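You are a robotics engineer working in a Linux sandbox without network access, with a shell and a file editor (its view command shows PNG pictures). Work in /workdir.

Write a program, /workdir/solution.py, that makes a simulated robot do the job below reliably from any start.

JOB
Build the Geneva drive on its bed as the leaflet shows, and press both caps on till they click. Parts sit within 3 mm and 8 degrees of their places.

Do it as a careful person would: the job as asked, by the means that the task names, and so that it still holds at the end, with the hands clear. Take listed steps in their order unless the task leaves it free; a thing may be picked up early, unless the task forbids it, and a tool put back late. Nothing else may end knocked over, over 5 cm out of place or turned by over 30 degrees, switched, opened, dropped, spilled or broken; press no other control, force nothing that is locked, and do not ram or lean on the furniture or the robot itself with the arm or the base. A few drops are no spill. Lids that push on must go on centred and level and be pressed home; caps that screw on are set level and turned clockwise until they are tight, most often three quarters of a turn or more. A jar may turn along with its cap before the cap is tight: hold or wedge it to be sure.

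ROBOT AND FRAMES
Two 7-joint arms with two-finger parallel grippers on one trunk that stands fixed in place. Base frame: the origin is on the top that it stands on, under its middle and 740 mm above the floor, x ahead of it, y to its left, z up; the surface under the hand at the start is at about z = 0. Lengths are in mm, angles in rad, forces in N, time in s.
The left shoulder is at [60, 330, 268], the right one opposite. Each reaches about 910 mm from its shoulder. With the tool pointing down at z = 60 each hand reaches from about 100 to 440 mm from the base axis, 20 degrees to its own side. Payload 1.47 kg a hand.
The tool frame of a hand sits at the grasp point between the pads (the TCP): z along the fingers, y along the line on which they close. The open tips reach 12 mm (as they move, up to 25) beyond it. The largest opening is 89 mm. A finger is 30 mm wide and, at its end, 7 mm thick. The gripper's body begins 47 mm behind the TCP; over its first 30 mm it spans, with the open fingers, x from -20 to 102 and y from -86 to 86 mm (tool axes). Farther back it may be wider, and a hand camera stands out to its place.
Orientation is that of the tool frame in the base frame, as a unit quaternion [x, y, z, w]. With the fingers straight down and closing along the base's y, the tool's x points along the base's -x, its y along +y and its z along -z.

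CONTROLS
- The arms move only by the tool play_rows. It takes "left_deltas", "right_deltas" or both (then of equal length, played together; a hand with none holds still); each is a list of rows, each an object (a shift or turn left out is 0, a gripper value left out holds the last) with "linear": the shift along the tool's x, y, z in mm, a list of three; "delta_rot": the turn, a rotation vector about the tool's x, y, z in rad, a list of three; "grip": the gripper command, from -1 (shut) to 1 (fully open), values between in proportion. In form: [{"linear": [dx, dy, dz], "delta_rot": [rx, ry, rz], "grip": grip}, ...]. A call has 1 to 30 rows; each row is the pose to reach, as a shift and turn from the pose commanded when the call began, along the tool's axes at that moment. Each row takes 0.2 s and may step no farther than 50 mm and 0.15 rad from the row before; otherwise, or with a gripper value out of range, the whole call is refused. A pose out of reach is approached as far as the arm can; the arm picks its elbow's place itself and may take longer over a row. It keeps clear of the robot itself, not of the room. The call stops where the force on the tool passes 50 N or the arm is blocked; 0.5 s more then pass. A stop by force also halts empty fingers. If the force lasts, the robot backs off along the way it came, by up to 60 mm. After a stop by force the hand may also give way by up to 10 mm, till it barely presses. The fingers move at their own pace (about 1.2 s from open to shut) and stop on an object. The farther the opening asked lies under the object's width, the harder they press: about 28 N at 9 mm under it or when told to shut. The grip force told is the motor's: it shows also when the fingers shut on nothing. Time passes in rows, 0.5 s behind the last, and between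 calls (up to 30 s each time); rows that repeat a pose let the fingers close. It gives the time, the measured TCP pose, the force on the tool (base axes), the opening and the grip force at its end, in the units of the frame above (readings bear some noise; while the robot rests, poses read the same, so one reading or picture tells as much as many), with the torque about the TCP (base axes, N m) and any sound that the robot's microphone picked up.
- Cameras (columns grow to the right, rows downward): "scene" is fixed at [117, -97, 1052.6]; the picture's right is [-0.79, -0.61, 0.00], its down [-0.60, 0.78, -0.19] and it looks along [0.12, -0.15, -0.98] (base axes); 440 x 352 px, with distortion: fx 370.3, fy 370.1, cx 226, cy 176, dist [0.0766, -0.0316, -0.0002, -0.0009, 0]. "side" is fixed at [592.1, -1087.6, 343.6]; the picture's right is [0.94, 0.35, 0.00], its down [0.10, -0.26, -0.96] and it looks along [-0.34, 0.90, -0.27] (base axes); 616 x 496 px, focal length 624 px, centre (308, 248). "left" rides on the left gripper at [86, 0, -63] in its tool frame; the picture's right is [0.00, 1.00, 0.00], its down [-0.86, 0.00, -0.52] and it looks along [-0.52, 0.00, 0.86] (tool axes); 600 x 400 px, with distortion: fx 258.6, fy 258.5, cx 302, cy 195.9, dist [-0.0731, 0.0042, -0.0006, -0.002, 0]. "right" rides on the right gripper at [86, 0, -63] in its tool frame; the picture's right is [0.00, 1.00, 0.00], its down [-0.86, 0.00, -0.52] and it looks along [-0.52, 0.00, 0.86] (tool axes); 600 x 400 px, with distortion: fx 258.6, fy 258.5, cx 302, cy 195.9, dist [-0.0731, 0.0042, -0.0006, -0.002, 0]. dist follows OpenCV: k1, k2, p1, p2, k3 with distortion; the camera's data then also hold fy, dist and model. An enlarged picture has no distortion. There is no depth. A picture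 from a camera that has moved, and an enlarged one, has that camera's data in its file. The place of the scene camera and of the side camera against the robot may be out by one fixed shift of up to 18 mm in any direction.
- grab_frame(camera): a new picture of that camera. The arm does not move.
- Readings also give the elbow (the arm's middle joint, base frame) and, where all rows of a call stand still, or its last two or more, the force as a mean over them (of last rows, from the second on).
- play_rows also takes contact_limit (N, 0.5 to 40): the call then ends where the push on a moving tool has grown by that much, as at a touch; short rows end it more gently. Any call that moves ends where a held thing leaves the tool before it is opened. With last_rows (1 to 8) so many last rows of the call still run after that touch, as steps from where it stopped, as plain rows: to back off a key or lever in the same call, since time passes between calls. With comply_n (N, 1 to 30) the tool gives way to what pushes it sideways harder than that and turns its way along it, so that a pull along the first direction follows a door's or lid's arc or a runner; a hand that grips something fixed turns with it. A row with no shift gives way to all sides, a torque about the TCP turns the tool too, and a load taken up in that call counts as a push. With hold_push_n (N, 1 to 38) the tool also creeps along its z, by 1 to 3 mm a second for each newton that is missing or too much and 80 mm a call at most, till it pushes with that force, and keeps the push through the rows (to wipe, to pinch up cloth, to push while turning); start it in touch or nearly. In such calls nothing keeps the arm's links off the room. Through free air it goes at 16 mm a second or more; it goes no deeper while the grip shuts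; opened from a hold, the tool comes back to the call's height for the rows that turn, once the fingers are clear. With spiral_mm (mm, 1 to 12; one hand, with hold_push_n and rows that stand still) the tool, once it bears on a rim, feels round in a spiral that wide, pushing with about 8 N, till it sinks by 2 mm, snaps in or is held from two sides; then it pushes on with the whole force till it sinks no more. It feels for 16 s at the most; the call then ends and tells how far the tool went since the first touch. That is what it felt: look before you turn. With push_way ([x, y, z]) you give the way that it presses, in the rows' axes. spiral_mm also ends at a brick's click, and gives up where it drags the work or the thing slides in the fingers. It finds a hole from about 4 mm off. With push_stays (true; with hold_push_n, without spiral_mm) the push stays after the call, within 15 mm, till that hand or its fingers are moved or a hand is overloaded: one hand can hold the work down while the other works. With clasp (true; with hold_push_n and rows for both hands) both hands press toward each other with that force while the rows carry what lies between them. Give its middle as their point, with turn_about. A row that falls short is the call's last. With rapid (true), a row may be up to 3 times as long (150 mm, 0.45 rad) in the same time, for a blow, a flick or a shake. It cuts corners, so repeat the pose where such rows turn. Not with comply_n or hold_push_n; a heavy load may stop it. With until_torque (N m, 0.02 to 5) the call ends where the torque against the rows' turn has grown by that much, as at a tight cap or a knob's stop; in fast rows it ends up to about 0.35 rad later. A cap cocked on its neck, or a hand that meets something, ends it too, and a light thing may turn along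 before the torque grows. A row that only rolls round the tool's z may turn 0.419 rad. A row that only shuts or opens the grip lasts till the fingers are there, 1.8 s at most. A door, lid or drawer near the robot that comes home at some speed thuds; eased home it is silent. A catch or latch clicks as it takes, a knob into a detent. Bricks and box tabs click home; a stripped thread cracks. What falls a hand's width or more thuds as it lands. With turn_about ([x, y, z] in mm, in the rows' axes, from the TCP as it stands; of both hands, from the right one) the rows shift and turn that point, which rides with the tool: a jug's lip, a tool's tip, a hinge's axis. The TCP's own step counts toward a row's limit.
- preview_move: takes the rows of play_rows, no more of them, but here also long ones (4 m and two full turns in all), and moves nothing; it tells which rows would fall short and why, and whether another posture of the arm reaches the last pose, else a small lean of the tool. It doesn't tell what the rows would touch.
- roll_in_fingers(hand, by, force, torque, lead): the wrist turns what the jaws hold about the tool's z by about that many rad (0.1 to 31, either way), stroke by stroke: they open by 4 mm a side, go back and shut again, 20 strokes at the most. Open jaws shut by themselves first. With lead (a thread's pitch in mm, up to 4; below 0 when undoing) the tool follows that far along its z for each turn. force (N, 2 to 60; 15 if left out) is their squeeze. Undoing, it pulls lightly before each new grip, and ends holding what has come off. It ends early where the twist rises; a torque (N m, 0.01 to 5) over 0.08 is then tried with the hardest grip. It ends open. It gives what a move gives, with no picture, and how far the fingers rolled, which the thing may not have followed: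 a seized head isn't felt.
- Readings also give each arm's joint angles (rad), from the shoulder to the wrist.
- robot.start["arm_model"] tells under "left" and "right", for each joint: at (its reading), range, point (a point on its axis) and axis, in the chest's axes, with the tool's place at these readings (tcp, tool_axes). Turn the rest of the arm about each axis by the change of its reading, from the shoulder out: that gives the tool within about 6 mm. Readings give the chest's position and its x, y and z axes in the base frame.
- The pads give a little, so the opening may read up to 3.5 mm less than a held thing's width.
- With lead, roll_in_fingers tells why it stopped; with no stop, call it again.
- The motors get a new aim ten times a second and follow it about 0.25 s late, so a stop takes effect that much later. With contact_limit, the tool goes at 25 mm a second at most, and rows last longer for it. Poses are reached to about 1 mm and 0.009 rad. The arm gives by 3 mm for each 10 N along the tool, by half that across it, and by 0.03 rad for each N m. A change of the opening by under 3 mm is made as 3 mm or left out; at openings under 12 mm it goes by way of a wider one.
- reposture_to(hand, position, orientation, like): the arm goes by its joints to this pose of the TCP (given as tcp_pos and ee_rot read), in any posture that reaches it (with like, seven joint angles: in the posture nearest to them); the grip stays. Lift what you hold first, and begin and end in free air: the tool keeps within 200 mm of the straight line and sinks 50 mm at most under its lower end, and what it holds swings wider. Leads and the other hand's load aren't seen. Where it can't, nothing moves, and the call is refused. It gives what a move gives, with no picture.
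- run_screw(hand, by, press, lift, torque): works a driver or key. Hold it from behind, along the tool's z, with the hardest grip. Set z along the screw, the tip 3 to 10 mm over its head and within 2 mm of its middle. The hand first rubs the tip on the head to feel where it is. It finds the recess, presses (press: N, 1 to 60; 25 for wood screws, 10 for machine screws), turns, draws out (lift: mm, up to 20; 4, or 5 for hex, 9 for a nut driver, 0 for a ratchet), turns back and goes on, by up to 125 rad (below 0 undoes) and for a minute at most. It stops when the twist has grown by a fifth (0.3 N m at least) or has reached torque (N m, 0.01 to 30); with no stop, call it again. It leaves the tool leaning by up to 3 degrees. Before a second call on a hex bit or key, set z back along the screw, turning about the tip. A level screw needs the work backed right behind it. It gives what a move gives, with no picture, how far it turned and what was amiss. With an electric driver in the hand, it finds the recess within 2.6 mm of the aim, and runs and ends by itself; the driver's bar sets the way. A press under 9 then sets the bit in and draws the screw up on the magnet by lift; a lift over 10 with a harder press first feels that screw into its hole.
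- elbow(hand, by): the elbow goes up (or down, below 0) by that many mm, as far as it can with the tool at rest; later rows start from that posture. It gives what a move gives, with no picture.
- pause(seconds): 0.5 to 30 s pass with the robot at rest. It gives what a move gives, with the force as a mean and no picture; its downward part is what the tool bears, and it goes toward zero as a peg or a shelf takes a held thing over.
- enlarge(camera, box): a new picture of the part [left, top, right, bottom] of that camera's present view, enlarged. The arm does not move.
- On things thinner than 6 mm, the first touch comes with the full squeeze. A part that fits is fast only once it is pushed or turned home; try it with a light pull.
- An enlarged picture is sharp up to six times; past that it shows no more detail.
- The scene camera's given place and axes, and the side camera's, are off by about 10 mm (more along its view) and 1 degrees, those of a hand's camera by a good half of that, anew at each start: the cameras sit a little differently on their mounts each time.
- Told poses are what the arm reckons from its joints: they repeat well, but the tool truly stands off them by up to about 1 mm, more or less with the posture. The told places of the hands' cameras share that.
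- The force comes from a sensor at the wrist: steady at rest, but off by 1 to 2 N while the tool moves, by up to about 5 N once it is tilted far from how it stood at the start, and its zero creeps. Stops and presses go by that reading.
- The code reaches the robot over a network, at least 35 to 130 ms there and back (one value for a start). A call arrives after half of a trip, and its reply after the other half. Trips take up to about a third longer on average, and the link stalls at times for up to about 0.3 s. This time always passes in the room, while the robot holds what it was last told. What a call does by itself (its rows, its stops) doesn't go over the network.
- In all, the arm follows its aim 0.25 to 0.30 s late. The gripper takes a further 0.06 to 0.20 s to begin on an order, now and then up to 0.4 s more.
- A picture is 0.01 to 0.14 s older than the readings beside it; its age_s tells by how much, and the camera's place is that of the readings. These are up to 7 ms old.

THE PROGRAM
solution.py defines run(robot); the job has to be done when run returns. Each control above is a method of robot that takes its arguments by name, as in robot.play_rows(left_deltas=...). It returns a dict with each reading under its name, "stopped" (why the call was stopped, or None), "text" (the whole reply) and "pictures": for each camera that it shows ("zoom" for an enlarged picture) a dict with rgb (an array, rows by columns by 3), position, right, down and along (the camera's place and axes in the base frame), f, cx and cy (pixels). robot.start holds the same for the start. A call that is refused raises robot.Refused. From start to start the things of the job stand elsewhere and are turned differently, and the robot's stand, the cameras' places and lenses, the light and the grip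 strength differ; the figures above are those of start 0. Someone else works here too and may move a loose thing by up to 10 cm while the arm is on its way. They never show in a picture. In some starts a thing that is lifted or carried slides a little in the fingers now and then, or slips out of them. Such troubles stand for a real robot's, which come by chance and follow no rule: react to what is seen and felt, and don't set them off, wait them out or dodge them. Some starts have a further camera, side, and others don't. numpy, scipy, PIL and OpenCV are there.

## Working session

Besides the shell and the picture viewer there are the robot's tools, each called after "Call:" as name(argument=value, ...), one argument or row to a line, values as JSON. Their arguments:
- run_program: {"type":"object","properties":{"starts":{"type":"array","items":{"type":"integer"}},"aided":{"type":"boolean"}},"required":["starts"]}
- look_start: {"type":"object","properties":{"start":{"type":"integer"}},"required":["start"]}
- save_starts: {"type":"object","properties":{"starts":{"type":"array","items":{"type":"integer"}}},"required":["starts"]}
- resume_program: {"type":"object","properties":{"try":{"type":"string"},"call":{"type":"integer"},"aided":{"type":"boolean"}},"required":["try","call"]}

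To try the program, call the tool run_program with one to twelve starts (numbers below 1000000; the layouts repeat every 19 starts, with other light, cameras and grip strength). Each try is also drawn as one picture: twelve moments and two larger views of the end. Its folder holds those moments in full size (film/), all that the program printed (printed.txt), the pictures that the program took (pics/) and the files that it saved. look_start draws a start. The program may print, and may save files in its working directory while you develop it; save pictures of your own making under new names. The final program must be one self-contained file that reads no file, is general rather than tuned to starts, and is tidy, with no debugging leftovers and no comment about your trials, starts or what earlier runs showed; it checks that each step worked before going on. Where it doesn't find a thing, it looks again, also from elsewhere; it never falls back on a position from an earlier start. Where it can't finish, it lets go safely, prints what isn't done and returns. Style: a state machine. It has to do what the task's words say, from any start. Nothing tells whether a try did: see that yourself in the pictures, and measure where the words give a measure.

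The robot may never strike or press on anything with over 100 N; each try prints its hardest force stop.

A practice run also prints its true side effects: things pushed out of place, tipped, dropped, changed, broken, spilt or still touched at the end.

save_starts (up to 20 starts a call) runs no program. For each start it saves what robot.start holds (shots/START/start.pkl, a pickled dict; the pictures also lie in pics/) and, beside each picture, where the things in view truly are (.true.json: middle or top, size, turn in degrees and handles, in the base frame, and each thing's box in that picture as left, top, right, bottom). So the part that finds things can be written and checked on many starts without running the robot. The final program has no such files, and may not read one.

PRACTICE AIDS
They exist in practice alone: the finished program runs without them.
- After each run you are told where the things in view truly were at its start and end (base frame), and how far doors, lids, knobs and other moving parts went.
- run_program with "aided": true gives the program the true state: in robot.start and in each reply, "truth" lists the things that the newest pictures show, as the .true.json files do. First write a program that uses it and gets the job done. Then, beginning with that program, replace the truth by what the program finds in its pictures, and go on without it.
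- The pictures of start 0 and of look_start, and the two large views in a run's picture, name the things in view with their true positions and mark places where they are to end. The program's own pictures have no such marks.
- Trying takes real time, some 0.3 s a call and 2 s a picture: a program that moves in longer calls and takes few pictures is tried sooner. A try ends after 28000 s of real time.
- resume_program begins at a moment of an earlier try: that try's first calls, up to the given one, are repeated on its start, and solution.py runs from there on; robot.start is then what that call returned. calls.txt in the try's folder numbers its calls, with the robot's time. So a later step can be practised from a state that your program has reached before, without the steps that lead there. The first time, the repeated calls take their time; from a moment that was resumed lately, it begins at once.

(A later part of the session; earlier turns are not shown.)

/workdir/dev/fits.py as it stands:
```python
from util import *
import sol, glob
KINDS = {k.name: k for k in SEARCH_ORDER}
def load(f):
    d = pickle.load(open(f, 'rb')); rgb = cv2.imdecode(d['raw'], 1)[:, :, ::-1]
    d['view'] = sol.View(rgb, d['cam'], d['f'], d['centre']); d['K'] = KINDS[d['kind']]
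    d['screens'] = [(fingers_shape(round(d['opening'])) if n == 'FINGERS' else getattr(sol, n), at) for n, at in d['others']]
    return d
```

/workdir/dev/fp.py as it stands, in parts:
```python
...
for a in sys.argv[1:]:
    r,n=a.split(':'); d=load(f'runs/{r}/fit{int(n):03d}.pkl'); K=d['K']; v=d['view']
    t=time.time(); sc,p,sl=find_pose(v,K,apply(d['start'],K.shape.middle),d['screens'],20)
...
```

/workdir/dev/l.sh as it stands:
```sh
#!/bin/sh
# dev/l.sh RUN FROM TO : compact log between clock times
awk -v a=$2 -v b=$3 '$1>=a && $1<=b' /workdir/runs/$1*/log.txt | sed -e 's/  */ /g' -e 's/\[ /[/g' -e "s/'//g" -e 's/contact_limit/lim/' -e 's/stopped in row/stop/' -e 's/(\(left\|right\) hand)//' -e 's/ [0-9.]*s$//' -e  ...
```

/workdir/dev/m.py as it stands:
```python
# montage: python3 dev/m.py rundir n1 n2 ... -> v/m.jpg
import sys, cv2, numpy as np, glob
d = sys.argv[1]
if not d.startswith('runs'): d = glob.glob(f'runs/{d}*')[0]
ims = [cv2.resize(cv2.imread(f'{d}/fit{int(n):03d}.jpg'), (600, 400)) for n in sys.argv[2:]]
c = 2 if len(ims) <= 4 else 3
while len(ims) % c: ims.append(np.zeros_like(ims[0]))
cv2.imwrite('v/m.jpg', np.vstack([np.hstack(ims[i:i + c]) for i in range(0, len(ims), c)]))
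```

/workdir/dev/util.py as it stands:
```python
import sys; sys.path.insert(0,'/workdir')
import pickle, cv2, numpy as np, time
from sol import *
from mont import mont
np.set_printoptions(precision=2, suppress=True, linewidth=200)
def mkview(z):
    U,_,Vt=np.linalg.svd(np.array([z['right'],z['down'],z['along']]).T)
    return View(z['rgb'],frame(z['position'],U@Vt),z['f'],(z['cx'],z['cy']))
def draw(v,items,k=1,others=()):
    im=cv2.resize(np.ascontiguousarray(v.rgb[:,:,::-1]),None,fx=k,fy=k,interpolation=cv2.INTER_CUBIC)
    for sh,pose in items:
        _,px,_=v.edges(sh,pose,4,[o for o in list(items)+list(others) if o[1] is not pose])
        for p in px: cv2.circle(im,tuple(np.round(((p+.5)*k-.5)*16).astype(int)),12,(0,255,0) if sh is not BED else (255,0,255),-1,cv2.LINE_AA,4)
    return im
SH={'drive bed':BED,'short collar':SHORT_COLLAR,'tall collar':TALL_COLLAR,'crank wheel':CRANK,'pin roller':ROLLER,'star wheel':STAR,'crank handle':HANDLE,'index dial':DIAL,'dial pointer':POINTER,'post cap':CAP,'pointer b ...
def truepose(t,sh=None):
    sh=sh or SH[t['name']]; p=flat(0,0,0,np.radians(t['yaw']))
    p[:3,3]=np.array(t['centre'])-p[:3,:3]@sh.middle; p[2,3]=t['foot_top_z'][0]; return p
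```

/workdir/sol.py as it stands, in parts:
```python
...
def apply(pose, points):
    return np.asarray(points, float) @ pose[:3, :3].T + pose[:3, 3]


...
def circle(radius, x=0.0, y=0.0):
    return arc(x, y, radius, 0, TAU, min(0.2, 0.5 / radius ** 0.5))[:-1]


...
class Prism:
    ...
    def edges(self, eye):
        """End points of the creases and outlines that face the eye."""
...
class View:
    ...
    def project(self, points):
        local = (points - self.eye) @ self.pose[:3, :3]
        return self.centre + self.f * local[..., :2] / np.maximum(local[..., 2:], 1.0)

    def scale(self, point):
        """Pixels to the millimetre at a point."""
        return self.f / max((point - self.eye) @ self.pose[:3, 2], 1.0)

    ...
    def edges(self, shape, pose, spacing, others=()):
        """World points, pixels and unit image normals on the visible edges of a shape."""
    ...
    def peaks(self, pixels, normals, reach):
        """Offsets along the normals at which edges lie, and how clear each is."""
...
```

Call:
run_program(
  starts=[5,14,16,17,18,0,1,7],
  aided=true,
)

```text
start 5: the program ran to its end; ended at 531 s after 421 calls; force stops 0; side effects: none; picture: runs/022_start5/film.png
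truly, at the start (base frame, mm): drive bed middle [355.0, -192.0, 38.0], turned -38.0 degrees; short collar middle [132.0, -224.0, 4.0], turned 40.0 degrees; tall collar middle [491.0, -535.0, 9.0], turned -8.0 degrees; crank wheel middle [185.0, 142.0, 22.0], turned 68.0 degrees; pin roller middle [196.0, -121.0, 5.0], turned 161.0 degrees; star wheel middle [590.0, -249.0, 17.0], turned 139.0 degrees; crank handle middle [125.0, 17.0, 20.0], turned 62.0 degrees; index dial middle [413.0, -425.0, 5.0], turned 171.0 degrees; dial pointer middle [271.0, 53.0, 34.0], turned -59.0 degrees; post cap middle [216.0, -236.0, 8.0], turned 35.0 degrees; post cap middle [529.0, -363.0, 8.0], turned 3.0 degrees; leaflet middle [551.0, 66.0, 133.0], turned -43.0 degrees; pointer block middle [271.0, 55.0, 11.0], turned -59.0 degrees
truly, at the end (base frame, mm): drive bed middle [355.0, -192.0, 38.0], turned -38.0 degrees; short collar middle [314.0, -160.0, 19.0], turned 45.0 degrees; tall collar middle [370.0, -203.0, 24.0], turned 48.0 degrees; crank wheel middle [314.0, -160.0, 45.0], turned 142.0 degrees; pin roller middle [287.0, -139.0, 36.0], turned 59.0 degrees; star wheel middle [369.0, -203.0, 49.0], turned 143.0 degrees; crank handle middle [304.0, -152.0, 76.0], turned 142.0 degrees; index dial middle [370.0, -203.0, 61.0], turned -157.0 degrees; dial pointer middle [411.0, -234.0, 41.0], turned -37.0 degrees; post cap middle [314.0, -160.0, 74.0], turned -77.0 degrees; post cap middle [370.0, -203.0, 74.0], turned 25.0 degrees
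GRASP (pointer): stopped in row 8 (right hand): the held thing left the tool; the commanded pose is now the measured one
APPROACH (pointer): there is no clear way
APPROACH (pointer): there is no clear way
The Geneva drive is built.

start 14: the program ran to its end; ended at 1076 s after 620 calls; force stops 0; side effects: none; picture: runs/022_start14/film.png
truly, at the start (base frame, mm): drive bed middle [330.0, -370.0, 38.0], turned 120.0 degrees; short collar middle [266.0, 134.0, 4.0], turned -169.0 degrees; tall collar middle [561.0, -151.0, 9.0], turned 132.0 degrees; crank wheel middle [-40.0, -214.0, 22.0], turned -51.0 degrees; pin roller middle [326.0, -20.0, 5.0], turned 95.0 degrees; star wheel middle [505.0, -270.0, 17.0], turned -52.0 degrees; crank handle middle [111.0, -17.0, 20.0], turned 168.0 degrees; index dial middle [409.0, -45.0, 5.0], turned 119.0 degrees; dial pointer middle [212.0, 60.0, 33.0], turned -65.0 degrees; post cap middle [261.0, -166.0, 8.0], turned -128.0 degrees; post cap middle [478.0, -449.0, 8.0], turned 127.0 degrees; leaflet middle [518.0, 98.0, 133.0], turned -48.0 degrees; pointer block middle [212.0, 61.0, 11.0], turned -65.0 degrees
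truly, at the end (base frame, mm): drive bed middle [330.0, -370.0, 38.0], turned 120.0 degrees; short collar middle [356.0, -415.0, 19.0], turned 177.0 degrees; tall collar middle [321.0, -355.0, 24.0], turned -109.0 degrees; crank wheel middle [356.0, -415.0, 45.0], turned -59.0 degrees; pin roller middle [374.0, -445.0, 36.0], turned -12.0 degrees; star wheel middle [321.0, -355.0, 49.0], turned -60.0 degrees; crank handle middle [363.0, -428.0, 76.0], turned -59.0 degrees; index dial middle [321.0, -355.0, 61.0], turned 120.0 degrees; dial pointer middle [203.0, 101.0, 17.0], turned -63.0 degrees; post cap middle [261.0, -166.0, 8.0], turned -128.0 degrees; post cap middle [478.0, -449.0, 8.0], turned 127.0 degrees
CARRY (short collar): stopped in row 7 (right hand): the held thing left the tool; the commanded pose is now the measured one
GRASP (pointer): stopped in row 9 (right hand): the held thing left the tool; the commanded pose is now the measured one
APPROACH (pointer): it is not where it was
CHOOSE (pointer): there is no way to take it
EXAMINE (pointer): it is not where it was
EXAMINE (pointer): it is not where it was
EXAMINE (pointer): it is not where it was
APPROACH (pointer): it is not where it was
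GRASP (pointer): it is not where it was
EXAMINE (pointer): it is not where it was
CHOOSE (pointer): there is no way to take it
CHOOSE (pointer): there is no way to take it
CHOOSE (pointer): there is no way to take it
CHOOSE (pointer): there is no way to take it
CHOOSE (pointer): there is no way to take it
CHOOSE (pointer): there is no way to take it
CHOOSE (pointer): there is no way to take it
CHOOSE (pointer): there is no way to take it
Not fitted: pointer, cap, cap

start 16: the program ran to its end; ended at 516 s after 334 calls; force stops 0; side effects: none; picture: runs/022_start16/film.png
truly, at the start (base frame, mm): drive bed middle [498.0, -33.0, 38.0], turned 9.0 degrees; short collar middle [460.0, -201.0, 4.0], turned -126.0 degrees; tall collar middle [486.0, 177.0, 9.0], turned 162.0 degrees; crank wheel middle [177.0, -31.0, 22.0], turned 80.0 degrees; pin roller middle [198.0, 72.0, 5.0], turned -31.0 degrees; star wheel middle [742.0, -30.0, 17.0], turned -99.0 degrees; crank handle middle [366.0, -238.0, 20.0], turned 164.0 degrees; index dial middle [555.0, 118.0, 5.0], turned -87.0 degrees; dial pointer middle [393.0, 152.0, 34.0], turned -7.0 degrees; post cap middle [726.0, -146.0, 8.0], turned 72.0 degrees; post cap middle [614.0, -156.0, 8.0], turned -103.0 degrees; pointer block middle [392.0, 152.0, 11.0], turned -7.0 degrees; leaflet middle [531.0, 342.0, 133.0], turned 3.0 degrees
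truly, at the end (base frame, mm): drive bed middle [498.0, -33.0, 38.0], turned 9.0 degrees; short collar middle [460.0, -201.0, 4.0], turned -126.0 degrees; tall collar middle [486.0, 177.0, 9.0], turned 162.0 degrees; crank wheel middle [177.0, -31.0, 22.0], turned 80.0 degrees; pin roller middle [198.0, 72.0, 5.0], turned -31.0 degrees; star wheel middle [742.0, -30.0, 17.0], turned -99.0 degrees; crank handle middle [366.0, -238.0, 20.0], turned 164.0 degrees; index dial middle [555.0, 118.0, 5.0], turned -87.0 degrees; dial pointer middle [393.0, 152.0, 34.0], turned -7.0 degrees; post cap middle [726.0, -146.0, 8.0], turned 72.0 degrees; post cap middle [614.0, -156.0, 8.0], turned -103.0 degrees
GRASP (short collar): it is not where it was
GRASP (short collar): it is not where it was
CHOOSE (short collar): there is no way to take it
CHOOSE (short collar): there is no way to take it
CHOOSE (short collar): there is no way to take it
CHOOSE (short collar): there is no way to take it
CHOOSE (short collar): there is no way to take it
CHOOSE (short collar): there is no way to take it
CHOOSE (short collar): there is no way to take it
CHOOSE (short collar): there is no way to take it
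CHOOSE (short collar): there is no way to take it
CHOOSE (short collar): there is no way to take it
CHOOSE (short collar): there is no way to take it
CHOOSE (short collar): there is no way to take it
CHOOSE (short collar): there is no way to take it
CHOOSE (short collar): there is no way to take it
CHOOSE (short collar): there is no way to take it
Not fitted: short collar, tall collar, crank wheel, roller, star wheel, handle, dial, pointer, cap, cap

start 17: the program ran to its end; ended at 515 s after 387 calls; force stops 0; side effects: none; picture: runs/022_start17/film.png
truly, at the start (base frame, mm): drive bed middle [494.0, -196.0, 38.0], turned -11.0 degrees; short collar middle [435.0, 21.0, 4.0], turned 84.0 degrees; tall collar middle [455.0, 159.0, 9.0], turned -11.0 degrees; crank wheel middle [253.0, 54.0, 22.0], turned -107.0 degrees; pin roller middle [350.0, 61.0, 5.0], turned 32.0 degrees; star wheel middle [810.0, 41.0, 17.0], turned 92.0 degrees; crank handle middle [190.0, 163.0, 20.0], turned -97.0 degrees; index dial middle [535.0, -1.0, 5.0], turned 55.0 degrees; dial pointer middle [380.0, 134.0, 34.0], turned 4.0 degrees; post cap middle [562.0, 155.0, 8.0], turned -174.0 degrees; post cap middle [693.0, -144.0, 8.0], turned 128.0 degrees; pointer block middle [378.0, 134.0, 11.0], turned 4.0 degrees; leaflet middle [605.0, 324.0, 133.0], turned 4.0 degrees
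truly, at the end (base frame, mm): drive bed middle [494.0, -196.0, 38.0], turned -11.0 degrees; short collar middle [443.0, -186.0, 19.0], turned 56.0 degrees; tall collar middle [511.0, -199.0, 24.0], turned -20.0 degrees; crank wheel middle [443.0, -187.0, 45.0], turned 169.0 degrees; pin roller middle [409.0, -179.0, 36.0], turned -34.0 degrees; star wheel middle [512.0, -199.0, 49.0], turned 50.0 degrees; crank handle middle [428.0, -184.0, 76.0], turned 169.0 degrees; index dial middle [512.0, -199.0, 61.0], turned 50.0 degrees; dial pointer middle [562.0, -209.0, 41.0], turned -11.0 degrees; post cap middle [511.0, -199.0, 74.0], turned 161.0 degrees; post cap middle [442.0, -186.0, 74.0], turned 122.0 degrees
GRASP (star wheel): stopped in row 7 (right hand): the held thing left the tool; the commanded pose is now the measured one
The Geneva drive is built.

start 18: the program ran to its end; ended at 609 s after 472 calls; force stops 0; side effects: none; picture: runs/022_start18/film.png
truly, at the start (base frame, mm): drive bed middle [400.0, 5.0, 38.0], turned 0.0 degrees; short collar middle [423.0, 104.0, 4.0], turned 113.0 degrees; tall collar middle [388.0, -164.0, 9.0], turned 96.0 degrees; crank wheel middle [175.0, 34.0, 22.0], turned 60.0 degrees; pin roller middle [346.0, -94.0, 5.0], turned 175.0 degrees; star wheel middle [602.0, 111.0, 17.0], turned 100.0 degrees; crank handle middle [364.0, -244.0, 20.0], turned 88.0 degrees; index dial middle [423.0, 195.0, 5.0], turned 94.0 degrees; dial pointer middle [328.0, 181.0, 34.0], turned -21.0 degrees; post cap middle [696.0, -31.0, 8.0], turned -65.0 degrees; post cap middle [581.0, -81.0, 8.0], turned 78.0 degrees; pointer block middle [327.0, 181.0, 11.0], turned -21.0 degrees; leaflet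 middle [433.0, 346.0, 133.0], turned -2.0 degrees
truly, at the end (base frame, mm): drive bed middle [400.0, 5.0, 38.0], turned 0.0 degrees; short collar middle [348.0, 5.0, 19.0], turned 138.0 degrees; tall collar middle [418.0, 5.0, 24.0], turned 97.0 degrees; crank wheel middle [348.0, 5.0, 45.0], turned -180.0 degrees; pin roller middle [314.0, 5.0, 36.0], turned -124.0 degrees; star wheel middle [418.0, 5.0, 49.0], turned 60.0 degrees; crank handle middle [335.0, 5.0, 76.0], turned -180.0 degrees; index dial middle [418.0, 5.0, 61.0], turned -180.0 degrees; dial pointer middle [470.0, 5.0, 41.0], turned -1.0 degrees; post cap middle [348.0, 5.0, 74.0], turned -33.0 degrees; post cap middle [418.0, 5.0, 74.0], turned 65.0 degrees
CHECK (pointer): it sits 2.9 mm high and -0 degrees off
CHECK (pointer): it sits 3.0 mm high and -0 degrees off
CHECK (pointer): it sits 2.9 mm high and -0 degrees off
CHECK (pointer): it sits 2.5 mm high and -1 degrees off
CHECK (pointer): it sits 2.5 mm high and -1 degrees off
CHECK (pointer): it sits 2.6 mm high and -1 degrees off
CHECK (pointer): it sits 2.5 mm high and -1 degrees off
The Geneva drive is built.

start 0: the program ran to its end; ended at 447 s after 357 calls; force stops 0; side effects: none; picture: runs/022_start0/film.png
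truly, at the start (base frame, mm): drive bed middle [322.0, -333.0, 38.0], turned -125.0 degrees; short collar middle [166.0, 140.0, 4.0], turned 165.0 degrees; tall collar middle [447.0, -77.0, 9.0], turned -101.0 degrees; crank wheel middle [173.0, -5.0, 22.0], turned -137.0 degrees; pin roller middle [291.0, -170.0, 5.0], turned 36.0 degrees; star wheel middle [564.0, -427.0, 17.0], turned -37.0 degrees; crank handle middle [103.0, -174.0, 20.0], turned -180.0 degrees; index dial middle [454.0, -214.0, 5.0], turned 61.0 degrees; dial pointer middle [339.0, 2.0, 33.0], turned -29.0 degrees; post cap middle [541.0, -214.0, 8.0], turned -89.0 degrees; post cap middle [454.0, -599.0, 8.0], turned -78.0 degrees; leaflet middle [588.0, 12.0, 133.0], turned -46.0 degrees; pointer block middle [337.0, 3.0, 11.0], turned -29.0 degrees
truly, at the end (base frame, mm): drive bed middle [322.0, -333.0, 38.0], turned -125.0 degrees; short collar middle [352.0, -290.0, 19.0], turned 98.0 degrees; tall collar middle [312.0, -348.0, 24.0], turned -90.0 degrees; crank wheel middle [352.0, -290.0, 45.0], turned 55.0 degrees; pin roller middle [372.0, -262.0, 36.0], turned 54.0 degrees; star wheel middle [312.0, -348.0, 49.0], turned -5.0 degrees; crank handle middle [361.0, -278.0, 76.0], turned 55.0 degrees; index dial middle [312.0, -348.0, 61.0], turned 55.0 degrees; dial pointer middle [282.0, -390.0, 41.0], turned -125.0 degrees; post cap middle [352.0, -291.0, 74.0], turned -68.0 degrees; post cap middle [312.0, -348.0, 74.0], turned -55.0 degrees
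The Geneva drive is built.

start 1: the program ran to its end; ended at 500 s after 382 calls; force stops 0; side effects: none; picture: runs/022_start1/film.png
truly, at the start (base frame, mm): drive bed middle [369.0, -357.0, 38.0], turned 49.0 degrees; short collar middle [56.0, -104.0, 4.0], turned 52.0 degrees; tall collar middle [559.0, -546.0, 9.0], turned -110.0 degrees; crank wheel middle [280.0, -97.0, 22.0], turned 94.0 degrees; pin roller middle [224.0, -314.0, 5.0], turned 168.0 degrees; star wheel middle [620.0, -368.0, 17.0], turned 125.0 degrees; crank handle middle [307.0, -226.0, 20.0], turned -29.0 degrees; index dial middle [404.0, -557.0, 5.0], turned -57.0 degrees; dial pointer middle [326.0, 17.0, 34.0], turned -40.0 degrees; post cap middle [504.0, -475.0, 8.0], turned 97.0 degrees; post cap middle [444.0, -458.0, 8.0], turned -12.0 degrees; leaflet middle [534.0, 46.0, 133.0], turned -48.0 degrees; pointer block middle [325.0, 18.0, 11.0], turned -40.0 degrees
truly, at the end (base frame, mm): drive bed middle [369.0, -357.0, 38.0], turned 49.0 degrees; short collar middle [336.0, -396.0, 19.0], turned 22.0 degrees; tall collar middle [381.0, -343.0, 24.0], turned -95.0 degrees; crank wheel middle [335.0, -396.0, 45.0], turned -132.0 degrees; pin roller middle [312.0, -422.0, 36.0], turned -143.0 degrees; star wheel middle [381.0, -343.0, 49.0], turned 108.0 degrees; crank handle middle [326.0, -407.0, 76.0], turned -132.0 degrees; index dial middle [382.0, -343.0, 61.0], turned -12.0 degrees; dial pointer middle [415.0, -304.0, 41.0], turned 49.0 degrees; post cap middle [381.0, -343.0, 74.0], turned 117.0 degrees; post cap middle [336.0, -396.0, 74.0], turned 35.0 degrees
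GRASP (dial): stopped in row 8 (right hand): the held thing left the tool; the commanded pose is now the measured one
The Geneva drive is built.

start 7: the program ran to its end; ended at 470 s after 357 calls; force stops 0; side effects: none; picture: runs/022_start7/film.png
truly, at the start (base frame, mm): drive bed middle [488.0, -67.0, 38.0], turned 91.0 degrees; short collar middle [620.0, 89.0, 4.0], turned -168.0 degrees; tall collar middle [704.0, 49.0, 9.0], turned -107.0 degrees; crank wheel middle [228.0, -1.0, 22.0], turned -63.0 degrees; pin roller middle [363.0, -144.0, 5.0], turned -53.0 degrees; star wheel middle [858.0, 10.0, 17.0], turned -21.0 degrees; crank handle middle [478.0, -307.0, 20.0], turned -41.0 degrees; index dial middle [699.0, -88.0, 5.0], turned -49.0 degrees; dial pointer middle [358.0, 82.0, 34.0], turned 1.0 degrees; post cap middle [822.0, -249.0, 8.0], turned -103.0 degrees; post cap middle [597.0, -89.0, 8.0], turned -56.0 degrees; pointer block middle [356.0, 82.0, 11.0], turned 1.0 degrees; leaflet middle [571.0, 258.0, 133.0], turned -2.0 degrees
truly, at the end (base frame, mm): drive bed middle [488.0, -67.0, 38.0], turned 91.0 degrees; short collar middle [489.0, -119.0, 19.0], turned -169.0 degrees; tall collar middle [487.0, -50.0, 24.0], turned -47.0 degrees; crank wheel middle [489.0, -119.0, 45.0], turned -87.0 degrees; pin roller middle [490.0, -154.0, 36.0], turned 1.0 degrees; star wheel middle [487.0, -50.0, 49.0], turned 31.0 degrees; crank handle middle [490.0, -133.0, 76.0], turned -87.0 degrees; index dial middle [487.0, -49.0, 61.0], turned -28.0 degrees; dial pointer middle [486.0, 2.0, 41.0], turned 92.0 degrees; post cap middle [489.0, -119.0, 74.0], turned -20.0 degrees; post cap middle [487.0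, -49.0, 74.0], turned -48.0 degrees
The Geneva drive is built.
```

```bash
cd /workdir; dev/l.sh 022_start16 0 150 190 | grep -v "play\|elbo\|repo" | head -60
```

```text
 0.0 #0 SURVEY 
 25.1 #15 stock1 bed [-5.2 5.4 1.5] -1.0
 25.1 #15 CHOOSE 
 25.1 #15 CALIBRATE 
 39.3 #20 fit2 bed 0.72 moved [8.1 -4.5 4.5] [-0.6 0.2 1.2] err [3. 0.9 6. ] 0.3 tilt 0
 44.4 #23 fit3 bed 0.76 moved [-1. -2.2 2.9] [-0.1 0.9 0.3] err [1.9 -1.7 4.4] 0.5 tilt 0
 48.3 #26 fit4 bed 0.76 moved [1.6 2.7 4.8] [-0.4 0.3 -0.4] err [2.8 0.9 6.3] 0.2 tilt 0
 51.0 #29 fit5 bed 0.74 moved [-0.5 0.8 2.9] [-0.3 0.3 0.2] err [2.1 1.4 4.4] 0.4 tilt 0
 54.9 #32 fit6 bed 0.78 moved [-2.6 1.6 4.4] [-0.1 0. -0.2] err [-0.7 2.7 5.9] 0.1 tilt 0
 54.9 #32 mount [1.2 1.9 4.6] [0.4 -0.4 -0.1] misfit [0.6 1.7 0.7 0.8 1.7] err [0.3 0.3 1.5] 0.2 tilt 0
 54.9 #32 SURVEY 
 67.5 #45 fit7 bed 0.80 moved [-7. 8.8 -9.8] [3.1 1.3 0.7] err [-6.8 9.1 -8.3] 0.9 tilt 0
 67.5 #45 stock8 short collar [-0.9 -2.5 0. ] 0.0; tall collar [1.8 0.7 -0.5] 0.0; crank wheel [-0.8 0.7 -0.5] -3.3; roller [0.4 0.5 0. ] 0.0; star wheel [4.4 0. 0. ] -0.9; handle [-2.3 -1.8
 67.5 #45 CHOOSE 
 67.5 #45 APPROACH short collar right pick [418.8 -2.6 0. ] place [482.3 2.4]
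 86.5 #50 fit9 short collar 0.71 moved [1.2 2.5 -0. ] [-0. 0. -2.] err [0.4 -0. -0. ] 0.0 tilt 0
 86.5 #50 fit10 tall collar 0.42 moved [5.7 3.6 -0. ] [0. -0. -1.4] err [-21.2 -376.9 -0.5] 0.0 tilt 0
 86.5 #50 GRASP short collar 
 92.8 #54 fit11 short collar 0.44 moved [-0.9 -0. 0. ] [-0. 0.1 -0.3] err [-0.6 -0. 0. ] 0.0 tilt 0
 92.8 #54 !! Trouble it is not where it was
 92.8 #54 RECOVER short collar 
 95.3 #55 paus r 0 {seconds: 1.5} p [460.7 -200.8 26.7] F [0.1 0.1 -0.2] o 37.1 
 97.4 #56 RELOCATE short collar 
 99.4 #62 stock12 short collar [1.3 0.8 0. ] 0.0
 99.4 #62 CHOOSE short collar 
 99.4 #62 EXAMINE short collar 
 102.5 #65 POSE13 short collar 0.72 at [460.2 -201.2 4. ] tilt 0 true [([460.0, -201.0, 4.0], 0)]
 102.5 #65 CHOOSE short collar 
 102.5 #65 APPROACH short collar right pick [420.5 0.1 -0. ] place [482.3 2.4]
 106.8 #68 fit14 short collar 0.70 moved [0.3 0.3 0. ] [-0. 0. 3.6] err [0.6 0.1 -0. ] 0.0 tilt 0
 106.8 #68 fit15 tall collar 0.39 moved [4.8 1.4 -0. ] [0. -0. 1.1] err [-21. -376.8 -0.5] 0.0 tilt 0
 106.8 #68 GRASP short collar 
 113.1 #72 fit16 short collar 0.43 moved [-1. -0.3 0. ] [-0. 0. -1.8] err [-0.5 -0.2 0. ] 0.0 tilt 0
 113.1 #72 !! Trouble it is not where it was
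 113.1 #72 RECOVER short collar 
 115.5 #73 paus r 0 {seconds: 1.5} p [460.1 -201. 27.1] F [0.2 0.1 -0.1] o 36.7 
 117.6 #74 RELOCATE short collar 
 119.6 #80 stock17 short collar MISSING [([460.0, -201.0, 4.0], 0)]
 119.6 #80 SUSPECT short collar [332. -236. 3.2] true [([460.0, -201.0, 4.0], 0)]
 119.6 #80 CHOOSE short collar 
 119.6 #80 EXAMINE short collar 
 123.7 #83 POSE18 short collar 0.51 at [342.7 -231. 12.9] tilt 90 true [([460.0, -201.0, 4.0], 0)]
 129.7 #86 POSE19 short collar 0.47 at [355.6 -240.4 12.9] tilt 90 true [([460.0, -201.0, 4.0], 0)]
 139.2 #90 POSE20 short collar 0.50 at [351.1 -232.6 12.9] tilt 90 true [([460.0, -201.0, 4.0], 0)]
 139.2 #90 CHOOSE short collar 
 139.2 #90 PLAN None
 139.2 #90 !! Trouble there is no way to take it
 139.2 #90 RECOVER short collar 
 144.0 #91 paus r 0 {seconds: 1.5} p [341.2 -267.2 137.3] F [-0.1 -0.2 -0.2] o 88.5 
 144.0 #91 RELOCATE short collar 
 147.8 #97 stock21 
 147.8 #97 CHOOSE short collar 
 147.8 #97 EXAMINE short collar 
```

```bash
cd /workdir; python3 dev/m.py 022_start16 9 11 16 18; cat > dev/crop.py <<'E'
# raw crop beside the fit: python3 dev/crop.py RUN:N ...
from fits import *
ims=[]
for a in sys.argv[1:]:
    r,n=a.split(':'); d=load(f'runs/{r}/fit{int(n):03d}.pkl'); v=d['view']; sh=d['K'].shape; c=v.project(apply(d['pose'],sh.middle)); s=v.scale(d['pose'][:3,3])*sh.radius*1.25
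    M=np.array([[200/s,0,200-c[0]*200/s],[0,200/s,200-c[1]*200/s]])
    im=cv2.warpAffine(np.ascontiguousarray(v.rgb[:,:,::-1]),M,(400,400),flags=cv2.INTER_CUBIC); im=(255*(im/255.)**0.7).astype(np.uint8); im2=im.copy()
    _,px,nm=v.edges(sh,d['pose'],4,d['screens']); off,cl=v.peaks(px,nm,3); g=(cl*(np.abs(off)<1.2)).max(1)
    for p,k in zip(px@M[:,:2].T+M[:,2],g): cv2.circle(im2,tuple(np.round(p*16).astype(int)),20,(0,int(255*k),int(255*(1-k))),-1,cv2.LINE_AA,4)
    cv2.putText(im,a,(4,16),0,0.55,(255,255,0),1); ims.append(np.vstack([im,im2]))
cv2.imwrite('v/a.jpg',np.hstack(ims))
E
python3 dev/crop.py 022_start16:9 022_start16:11 022_start16:16 022_start16:18
```

```text
(no output)
```

View /workdir/v/a.jpg

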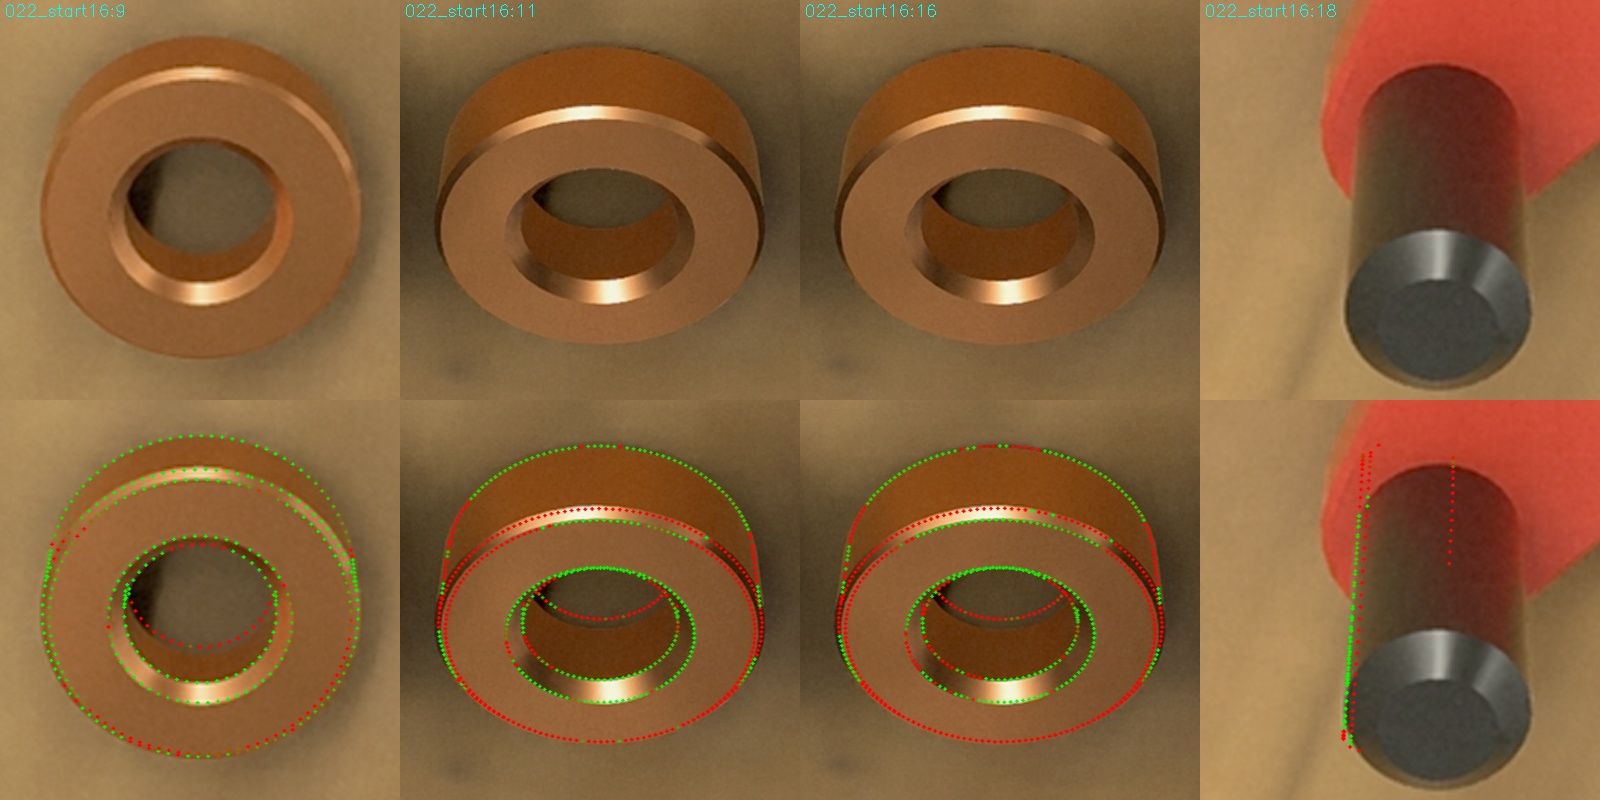

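```bash
cd /workdir; dev/l.sh 022_start14 330 720 200 | grep -v "play\|elbo\|repo\|CHOOSE\|paus\|RECOVER" | head -64; grep -n "pointer" runs/022_start18/log.txt | grep fit | sed 's/  */ /g' | cut -c1-150 | head -14
```

```text
 335.9 #250 fit68 dial 0.71 moved [2. -2.7 -0. ] [-0. 0. -1.1] err [0.4 0.1 -0. ] -0.1 tilt 0
 335.9 #250 GRASP dial 
 342.8 #254 fit69 dial 0.73 moved [-0.2 -0.4 0. ] [0. 0. 0.2] err [0.2 -0.3 0. ] 0.2 tilt 0
 347.5 #257 CARRY dial 
 350.4 #260 fit70 dial 0.66 moved [0. -0.1 0.1] [0.1 0.2 -0.1] err [0.1 0. -0.2] -0.3 tilt 0
 350.4 #261 fit71 bed 0.79 moved [0.7 -0.3 0. ] [-0. -0. 0.2] err [-0.2 0.3 1.5] 0.3 tilt 0
 350.4 #262 fit72 star wheel 0.79 moved [-0.6 0.3 0. ] [0. 0. 0.1] err [0.4 0.5 -0. ] 0.4 tilt 0
 350.4 #262 ALIGN dial 
 355.2 #266 fit73 dial 0.71 moved [0.2 -0.1 0.1] [0. -0.1 -0. ] err [-0.2 -0.1 -0.3] 0.4 tilt 0
 355.2 #267 fit74 bed 0.70 moved [0.1 -0.2 0. ] [-0. -0. 0.] err [-0.1 0.1 1.5] 0.3 tilt 0
 355.2 #268 fit75 star wheel 0.80 moved [-0.1 -0.1 0. ] [0. 0. 0.] err [0.4 0.2 -0. ] 0.4 tilt 0
 355.2 #268 INSERT dial 
 360.8 #272 fit76 dial 0.71 moved [-0. 0.2 0.4] [-0.1 4.7 0. ] err [-0.2 -0.6 -0. ] 0.5 tilt 5
 360.8 #273 fit77 bed 0.72 moved [-0.2 0. 0. ] [-0. -0. -0.1] err [-0.3 0.1 1.5] 0.3 tilt 0
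 360.8 #274 fit78 star wheel 0.78 moved [-0. -0.1 0. ] [0. 0. 0.1] err [-0.8 0.2 -0. ] 0.4 tilt 0
 366.8 #278 fit79 dial 0.70 moved [0. -0. -0.3] [-0.1 3.2 0.1] err [-0.3 -0.7 0.5] 0.6 tilt 3
 366.8 #279 fit80 bed 0.85 moved [-0. -0.1 0. ] [-0. -0. 0.] err [-0.4 0. 1.5] 0.3 tilt 0
 366.8 #280 fit81 star wheel 0.79 moved [0.2 0.1 0. ] [0. 0. -0.] err [-0.7 0.2 -0. ] 0.4 tilt 0
 372.5 #284 fit82 dial 0.73 moved [0.1 -0.1 0.3] [-0.1 4.9 -0. ] err [0.3 -0.5 0.3] 0.6 tilt 5
 372.5 #285 fit83 bed 0.86 moved [0.1 0. -0. ] [-0. -0. -0.] err [-0.3 0.1 1.5] 0.3 tilt 0
 372.5 #286 fit84 star wheel 0.78 moved [0.2 -0.1 0. ] [0. 0. 0.1] err [-0.4 0.2 -0. ] 0.5 tilt 0
 379.6 #289 RELEASE dial 
 382.4 #291 CHECK dial 
 384.0 #293 fit85 bed 0.81 moved [-0.1 -0.1 0. ] [-0. -0. 0.] err [-0.4 0. 1.5] 0.3 tilt 0
 384.0 #294 fit86 star wheel 0.75 moved [-0. 0. 0.] [0. 0. 0.1] err [-0.5 0.2 -0. ] 0.6 tilt 0
 384.0 #295 fit87 dial 0.77 moved [0.2 0.1 -0.1] [0.1 0.4 0.1] err [-0.3 0.3 -0.1] 0.7 tilt 0
 384.0 #295 APPROACH pointer right pick [410.4 49.5 0. ] place [228. -68.8]
 390.1 #298 fit88 pointer 0.65 moved [2.1 -5. 0. ] [-0. 0. -1.3] err [0.2 0.3 0.5] 0.5 tilt 0
 390.1 #298 GRASP pointer 
 397.1 #302 fit89 pointer 0.78 moved [0.1 0.2 0. ] [-0. -0. -0.1] err [0.3 0.5 0.5] 0.4 tilt 0
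 402.1 #305 !! Trouble stop 9 : the held thing left the tool; the commanded pose is now the measured one
 405.6 #307 RELOCATE pointer 
 408.3 #313 stock90 pointer [-104. -558.2 16.5] -136.6 tilt 73
 408.3 #313 EXAMINE pointer 
 420.2 #318 POSE91 pointer 0.27 at [97.1 -460.6 6. ] tilt 90 true [([203.0, 101.0, 17.0], 73)]
 435.0 #321 POSE92 pointer 0.39 at [90.6 -449.8 46.9] tilt 31 propped true [([203.0, 101.0, 17.0], 73)]
 451.5 #325 POSE93 pointer 0.55 at [98.4 -465.5 13.6] tilt 110 propped true [([203.0, 101.0, 17.0], 73)]
 451.5 #325 PLAN stage pick tilt 29 end tilt 63 part 19
 451.5 #325 APPROACH pointer right pick [162.5 -60. -28.6] place [352.7 -78.9]
 465.4 #328 fit94 pointer 0.26 moved [-1.3 -10.9 3.8] [6.4 0.6 4. ] err [-105.9 -577.4 0.4] 25.0 tilt 73
 465.4 #328 !! Trouble it is not where it was
 467.8 #329 RELOCATE pointer 
 470.9 #335 stock95 pointer [-231.1 -503.1 16.5] 15.8 tilt 73
 470.9 #335 EXAMINE pointer 
 476.6 #339 POSE96 pointer 0.41 at [-37.7 -395. 24.5] tilt 41 propped true [([203.0, 101.0, 17.0], 73)]
 491.4 #342 POSE97 pointer 0.55 at [-34.9 -374.2 19.3] tilt 105 propped true [([203.0, 101.0, 17.0], 73)]
 508.4 #346 POSE98 pointer 0.30 at [-0. -431.2 6. ] tilt 90 true [([203.0, 101.0, 17.0], 73)]
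 508.4 #346 PLAN None
 508.4 #346 !! Trouble there is no way to take it
 521.2 #347 RELOCATE pointer 
 524.7 #354 stock99 pointer [-210.9 -644.3 16.5] 43.9 tilt 73
 524.7 #354 EXAMINE pointer 
 528.9 #357 POSE100 pointer 0.29 at [5. -531.4 40.3] tilt 49 propped true [([203.0, 101.0, 17.0], 73)]
 542.8 #360 POSE101 pointer 0.07 at [-5.5 -554.2 25.5] tilt 180 true [([203.0, 101.0, 17.0], 73)]
 561.0 #365 POSE102 pointer 0.48 at [2.7 -559.4 25.5] tilt 0 true [([203.0, 101.0, 17.0], 73)]
 561.0 #365 !! Trouble it is not where it was
 573.5 #366 RELOCATE pointer 
 577.2 #372 stock103 pointer [-13.4 -841.9 16.5] -120.5 tilt 73
 577.2 #372 EXAMINE pointer 
 581.4 #375 POSE104 pointer 0.09 at [209.3 -734.4 6.2] tilt 51 true [([203.0, 101.0, 17.0], 73)]
 595.0 #378 POSE105 pointer 0.08 at [169.7 -734.6 25.5] tilt 180 true [([203.0, 101.0, 17.0], 73)]
 611.6 #382 POSE106 pointer 0.38 at [230.2 -744.2 6. ] tilt 90 true [([203.0, 101.0, 17.0], 73)]
 611.6 #382 !! Trouble it is not where it was
 624.1 #383 RELOCATE pointer 
277: 339.0 #259 fit78 pointer 0.61 moved [ 0.7 -0.9 -0. ] [-0. 0. -2.4] err [ 0.4 -0.2 -0.5] -0.5 tilt 0 0.9s
281: 346.2 #263 fit79 pointer 0.75 moved [-0.6 0.2 0. ] [ 0. -0. 0.3] err [-0.2 0. -0.5] -0.1 tilt 0 0.1s
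287: 354.0 #269 fit80 pointer 0.62 moved [0.4 0.2 0.3] [-0.5 0.7 -0.7] err [-0.2 -0.3 0. ] 0.0 tilt 1 0.1s
292: 358.9 #274 fit82 pointer 0.66 moved [ 0.1 -0.1 0.7] [ 0.1 0.6 -0.1] err [-0.3 0.1 0.4] -0.1 tilt 1 0.1s
298: 364.4 #279 fit84 pointer 0.65 moved [0.1 0. 0.3] [-0.3 -0.6 0.6] err [ 0.3 -0.5 0.9] 0.4 tilt 1 0.1s
309: 376.9 #288 fit87 pointer 0.64 moved [-0.6 -0.3 2.6] [-0.1 -1. -0.2] err [-0.6 -0.5 2. ] -0.3 tilt 0 0.1s
316: 380.8 #292 fit88 pointer 0.70 moved [0.2 0.2 0.1] [ 0.1 -0.4 0. ] err [-0.4 -0.3 2.1] -0.3 tilt 0 0.2s
320: 386.9 #296 fit89 pointer 0.73 moved [ 1.4 0.1 -1.5] [0.2 0.8 0.1] err [ 1. -0.2 0.6] -0.2 tilt 0 0.1s
331: 396.3 #304 fit91 pointer 0.63 moved [-0.7 -0.2 2.7] [-0.1 -0.8 -0.3] err [-0.8 -0.1 2.1] -0.4 tilt 0 0.1s
338: 400.2 #308 fit92 pointer 0.76 moved [ 0.9 -0.1 -0. ] [0.2 0.4 0. ] err [ 0.1 -0.2 2.1] -0.3 tilt 0 0.2s
342: 406.4 #312 fit93 pointer 0.74 moved [ 0.4 0.2 -0.9] [0. 0.5 0.2] err [0.5 0.1 1.2] -0.1 tilt 0 0.1s
353: 416.1 #320 fit95 pointer 0.64 moved [-0.6 -0.1 2.6] [-0.1 -1.1 -0.3] err [-0.7 -0.1 2. ] -0.4 tilt 0 0.1s
360: 420.1 #324 fit96 pointer 0.73 moved [ 0.3 -0.1 -0. ] [ 0.1 -0.4 -0.1] err [-0.4 -0.2 2. ] -0.5 tilt 0 0.2s
364: 426.2 #328 fit97 pointer 0.73 moved [ 1.2 0.2 -1.4] [0.2 0.7 0.2] err [ 0.7 -0. 0.6] -0.4 tilt 0 0.1s
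```

```bash
cd /workdir; python3 dev/crop.py 022_start18:87 022_start18:88 022_start18:89 022_start18:78;  python3 -c "
import cv2,numpy as np
a=cv2.imread('runs/022_start14/fit090.jpg'); print(a.shape); cv2.imwrite('v/b.jpg',a)"; ls runs/022_start14/ | grep -v "^fit" | tr '\n' ' '
```

```text
(800, 1200, 3)
calls.txt film film.png log.txt pics plan0325.pkl plan0346.pkl plan0546.pkl plan0556.pkl plan0566.pkl plan0576.pkl plan0586.pkl plan0596.pkl plan0606.pkl plan0616.pkl printed.txt solution.py wide110.pkl wide111.pkl wide112.pkl wide118.pkl wide125.pkl wide129.pkl wide130.pkl 
```

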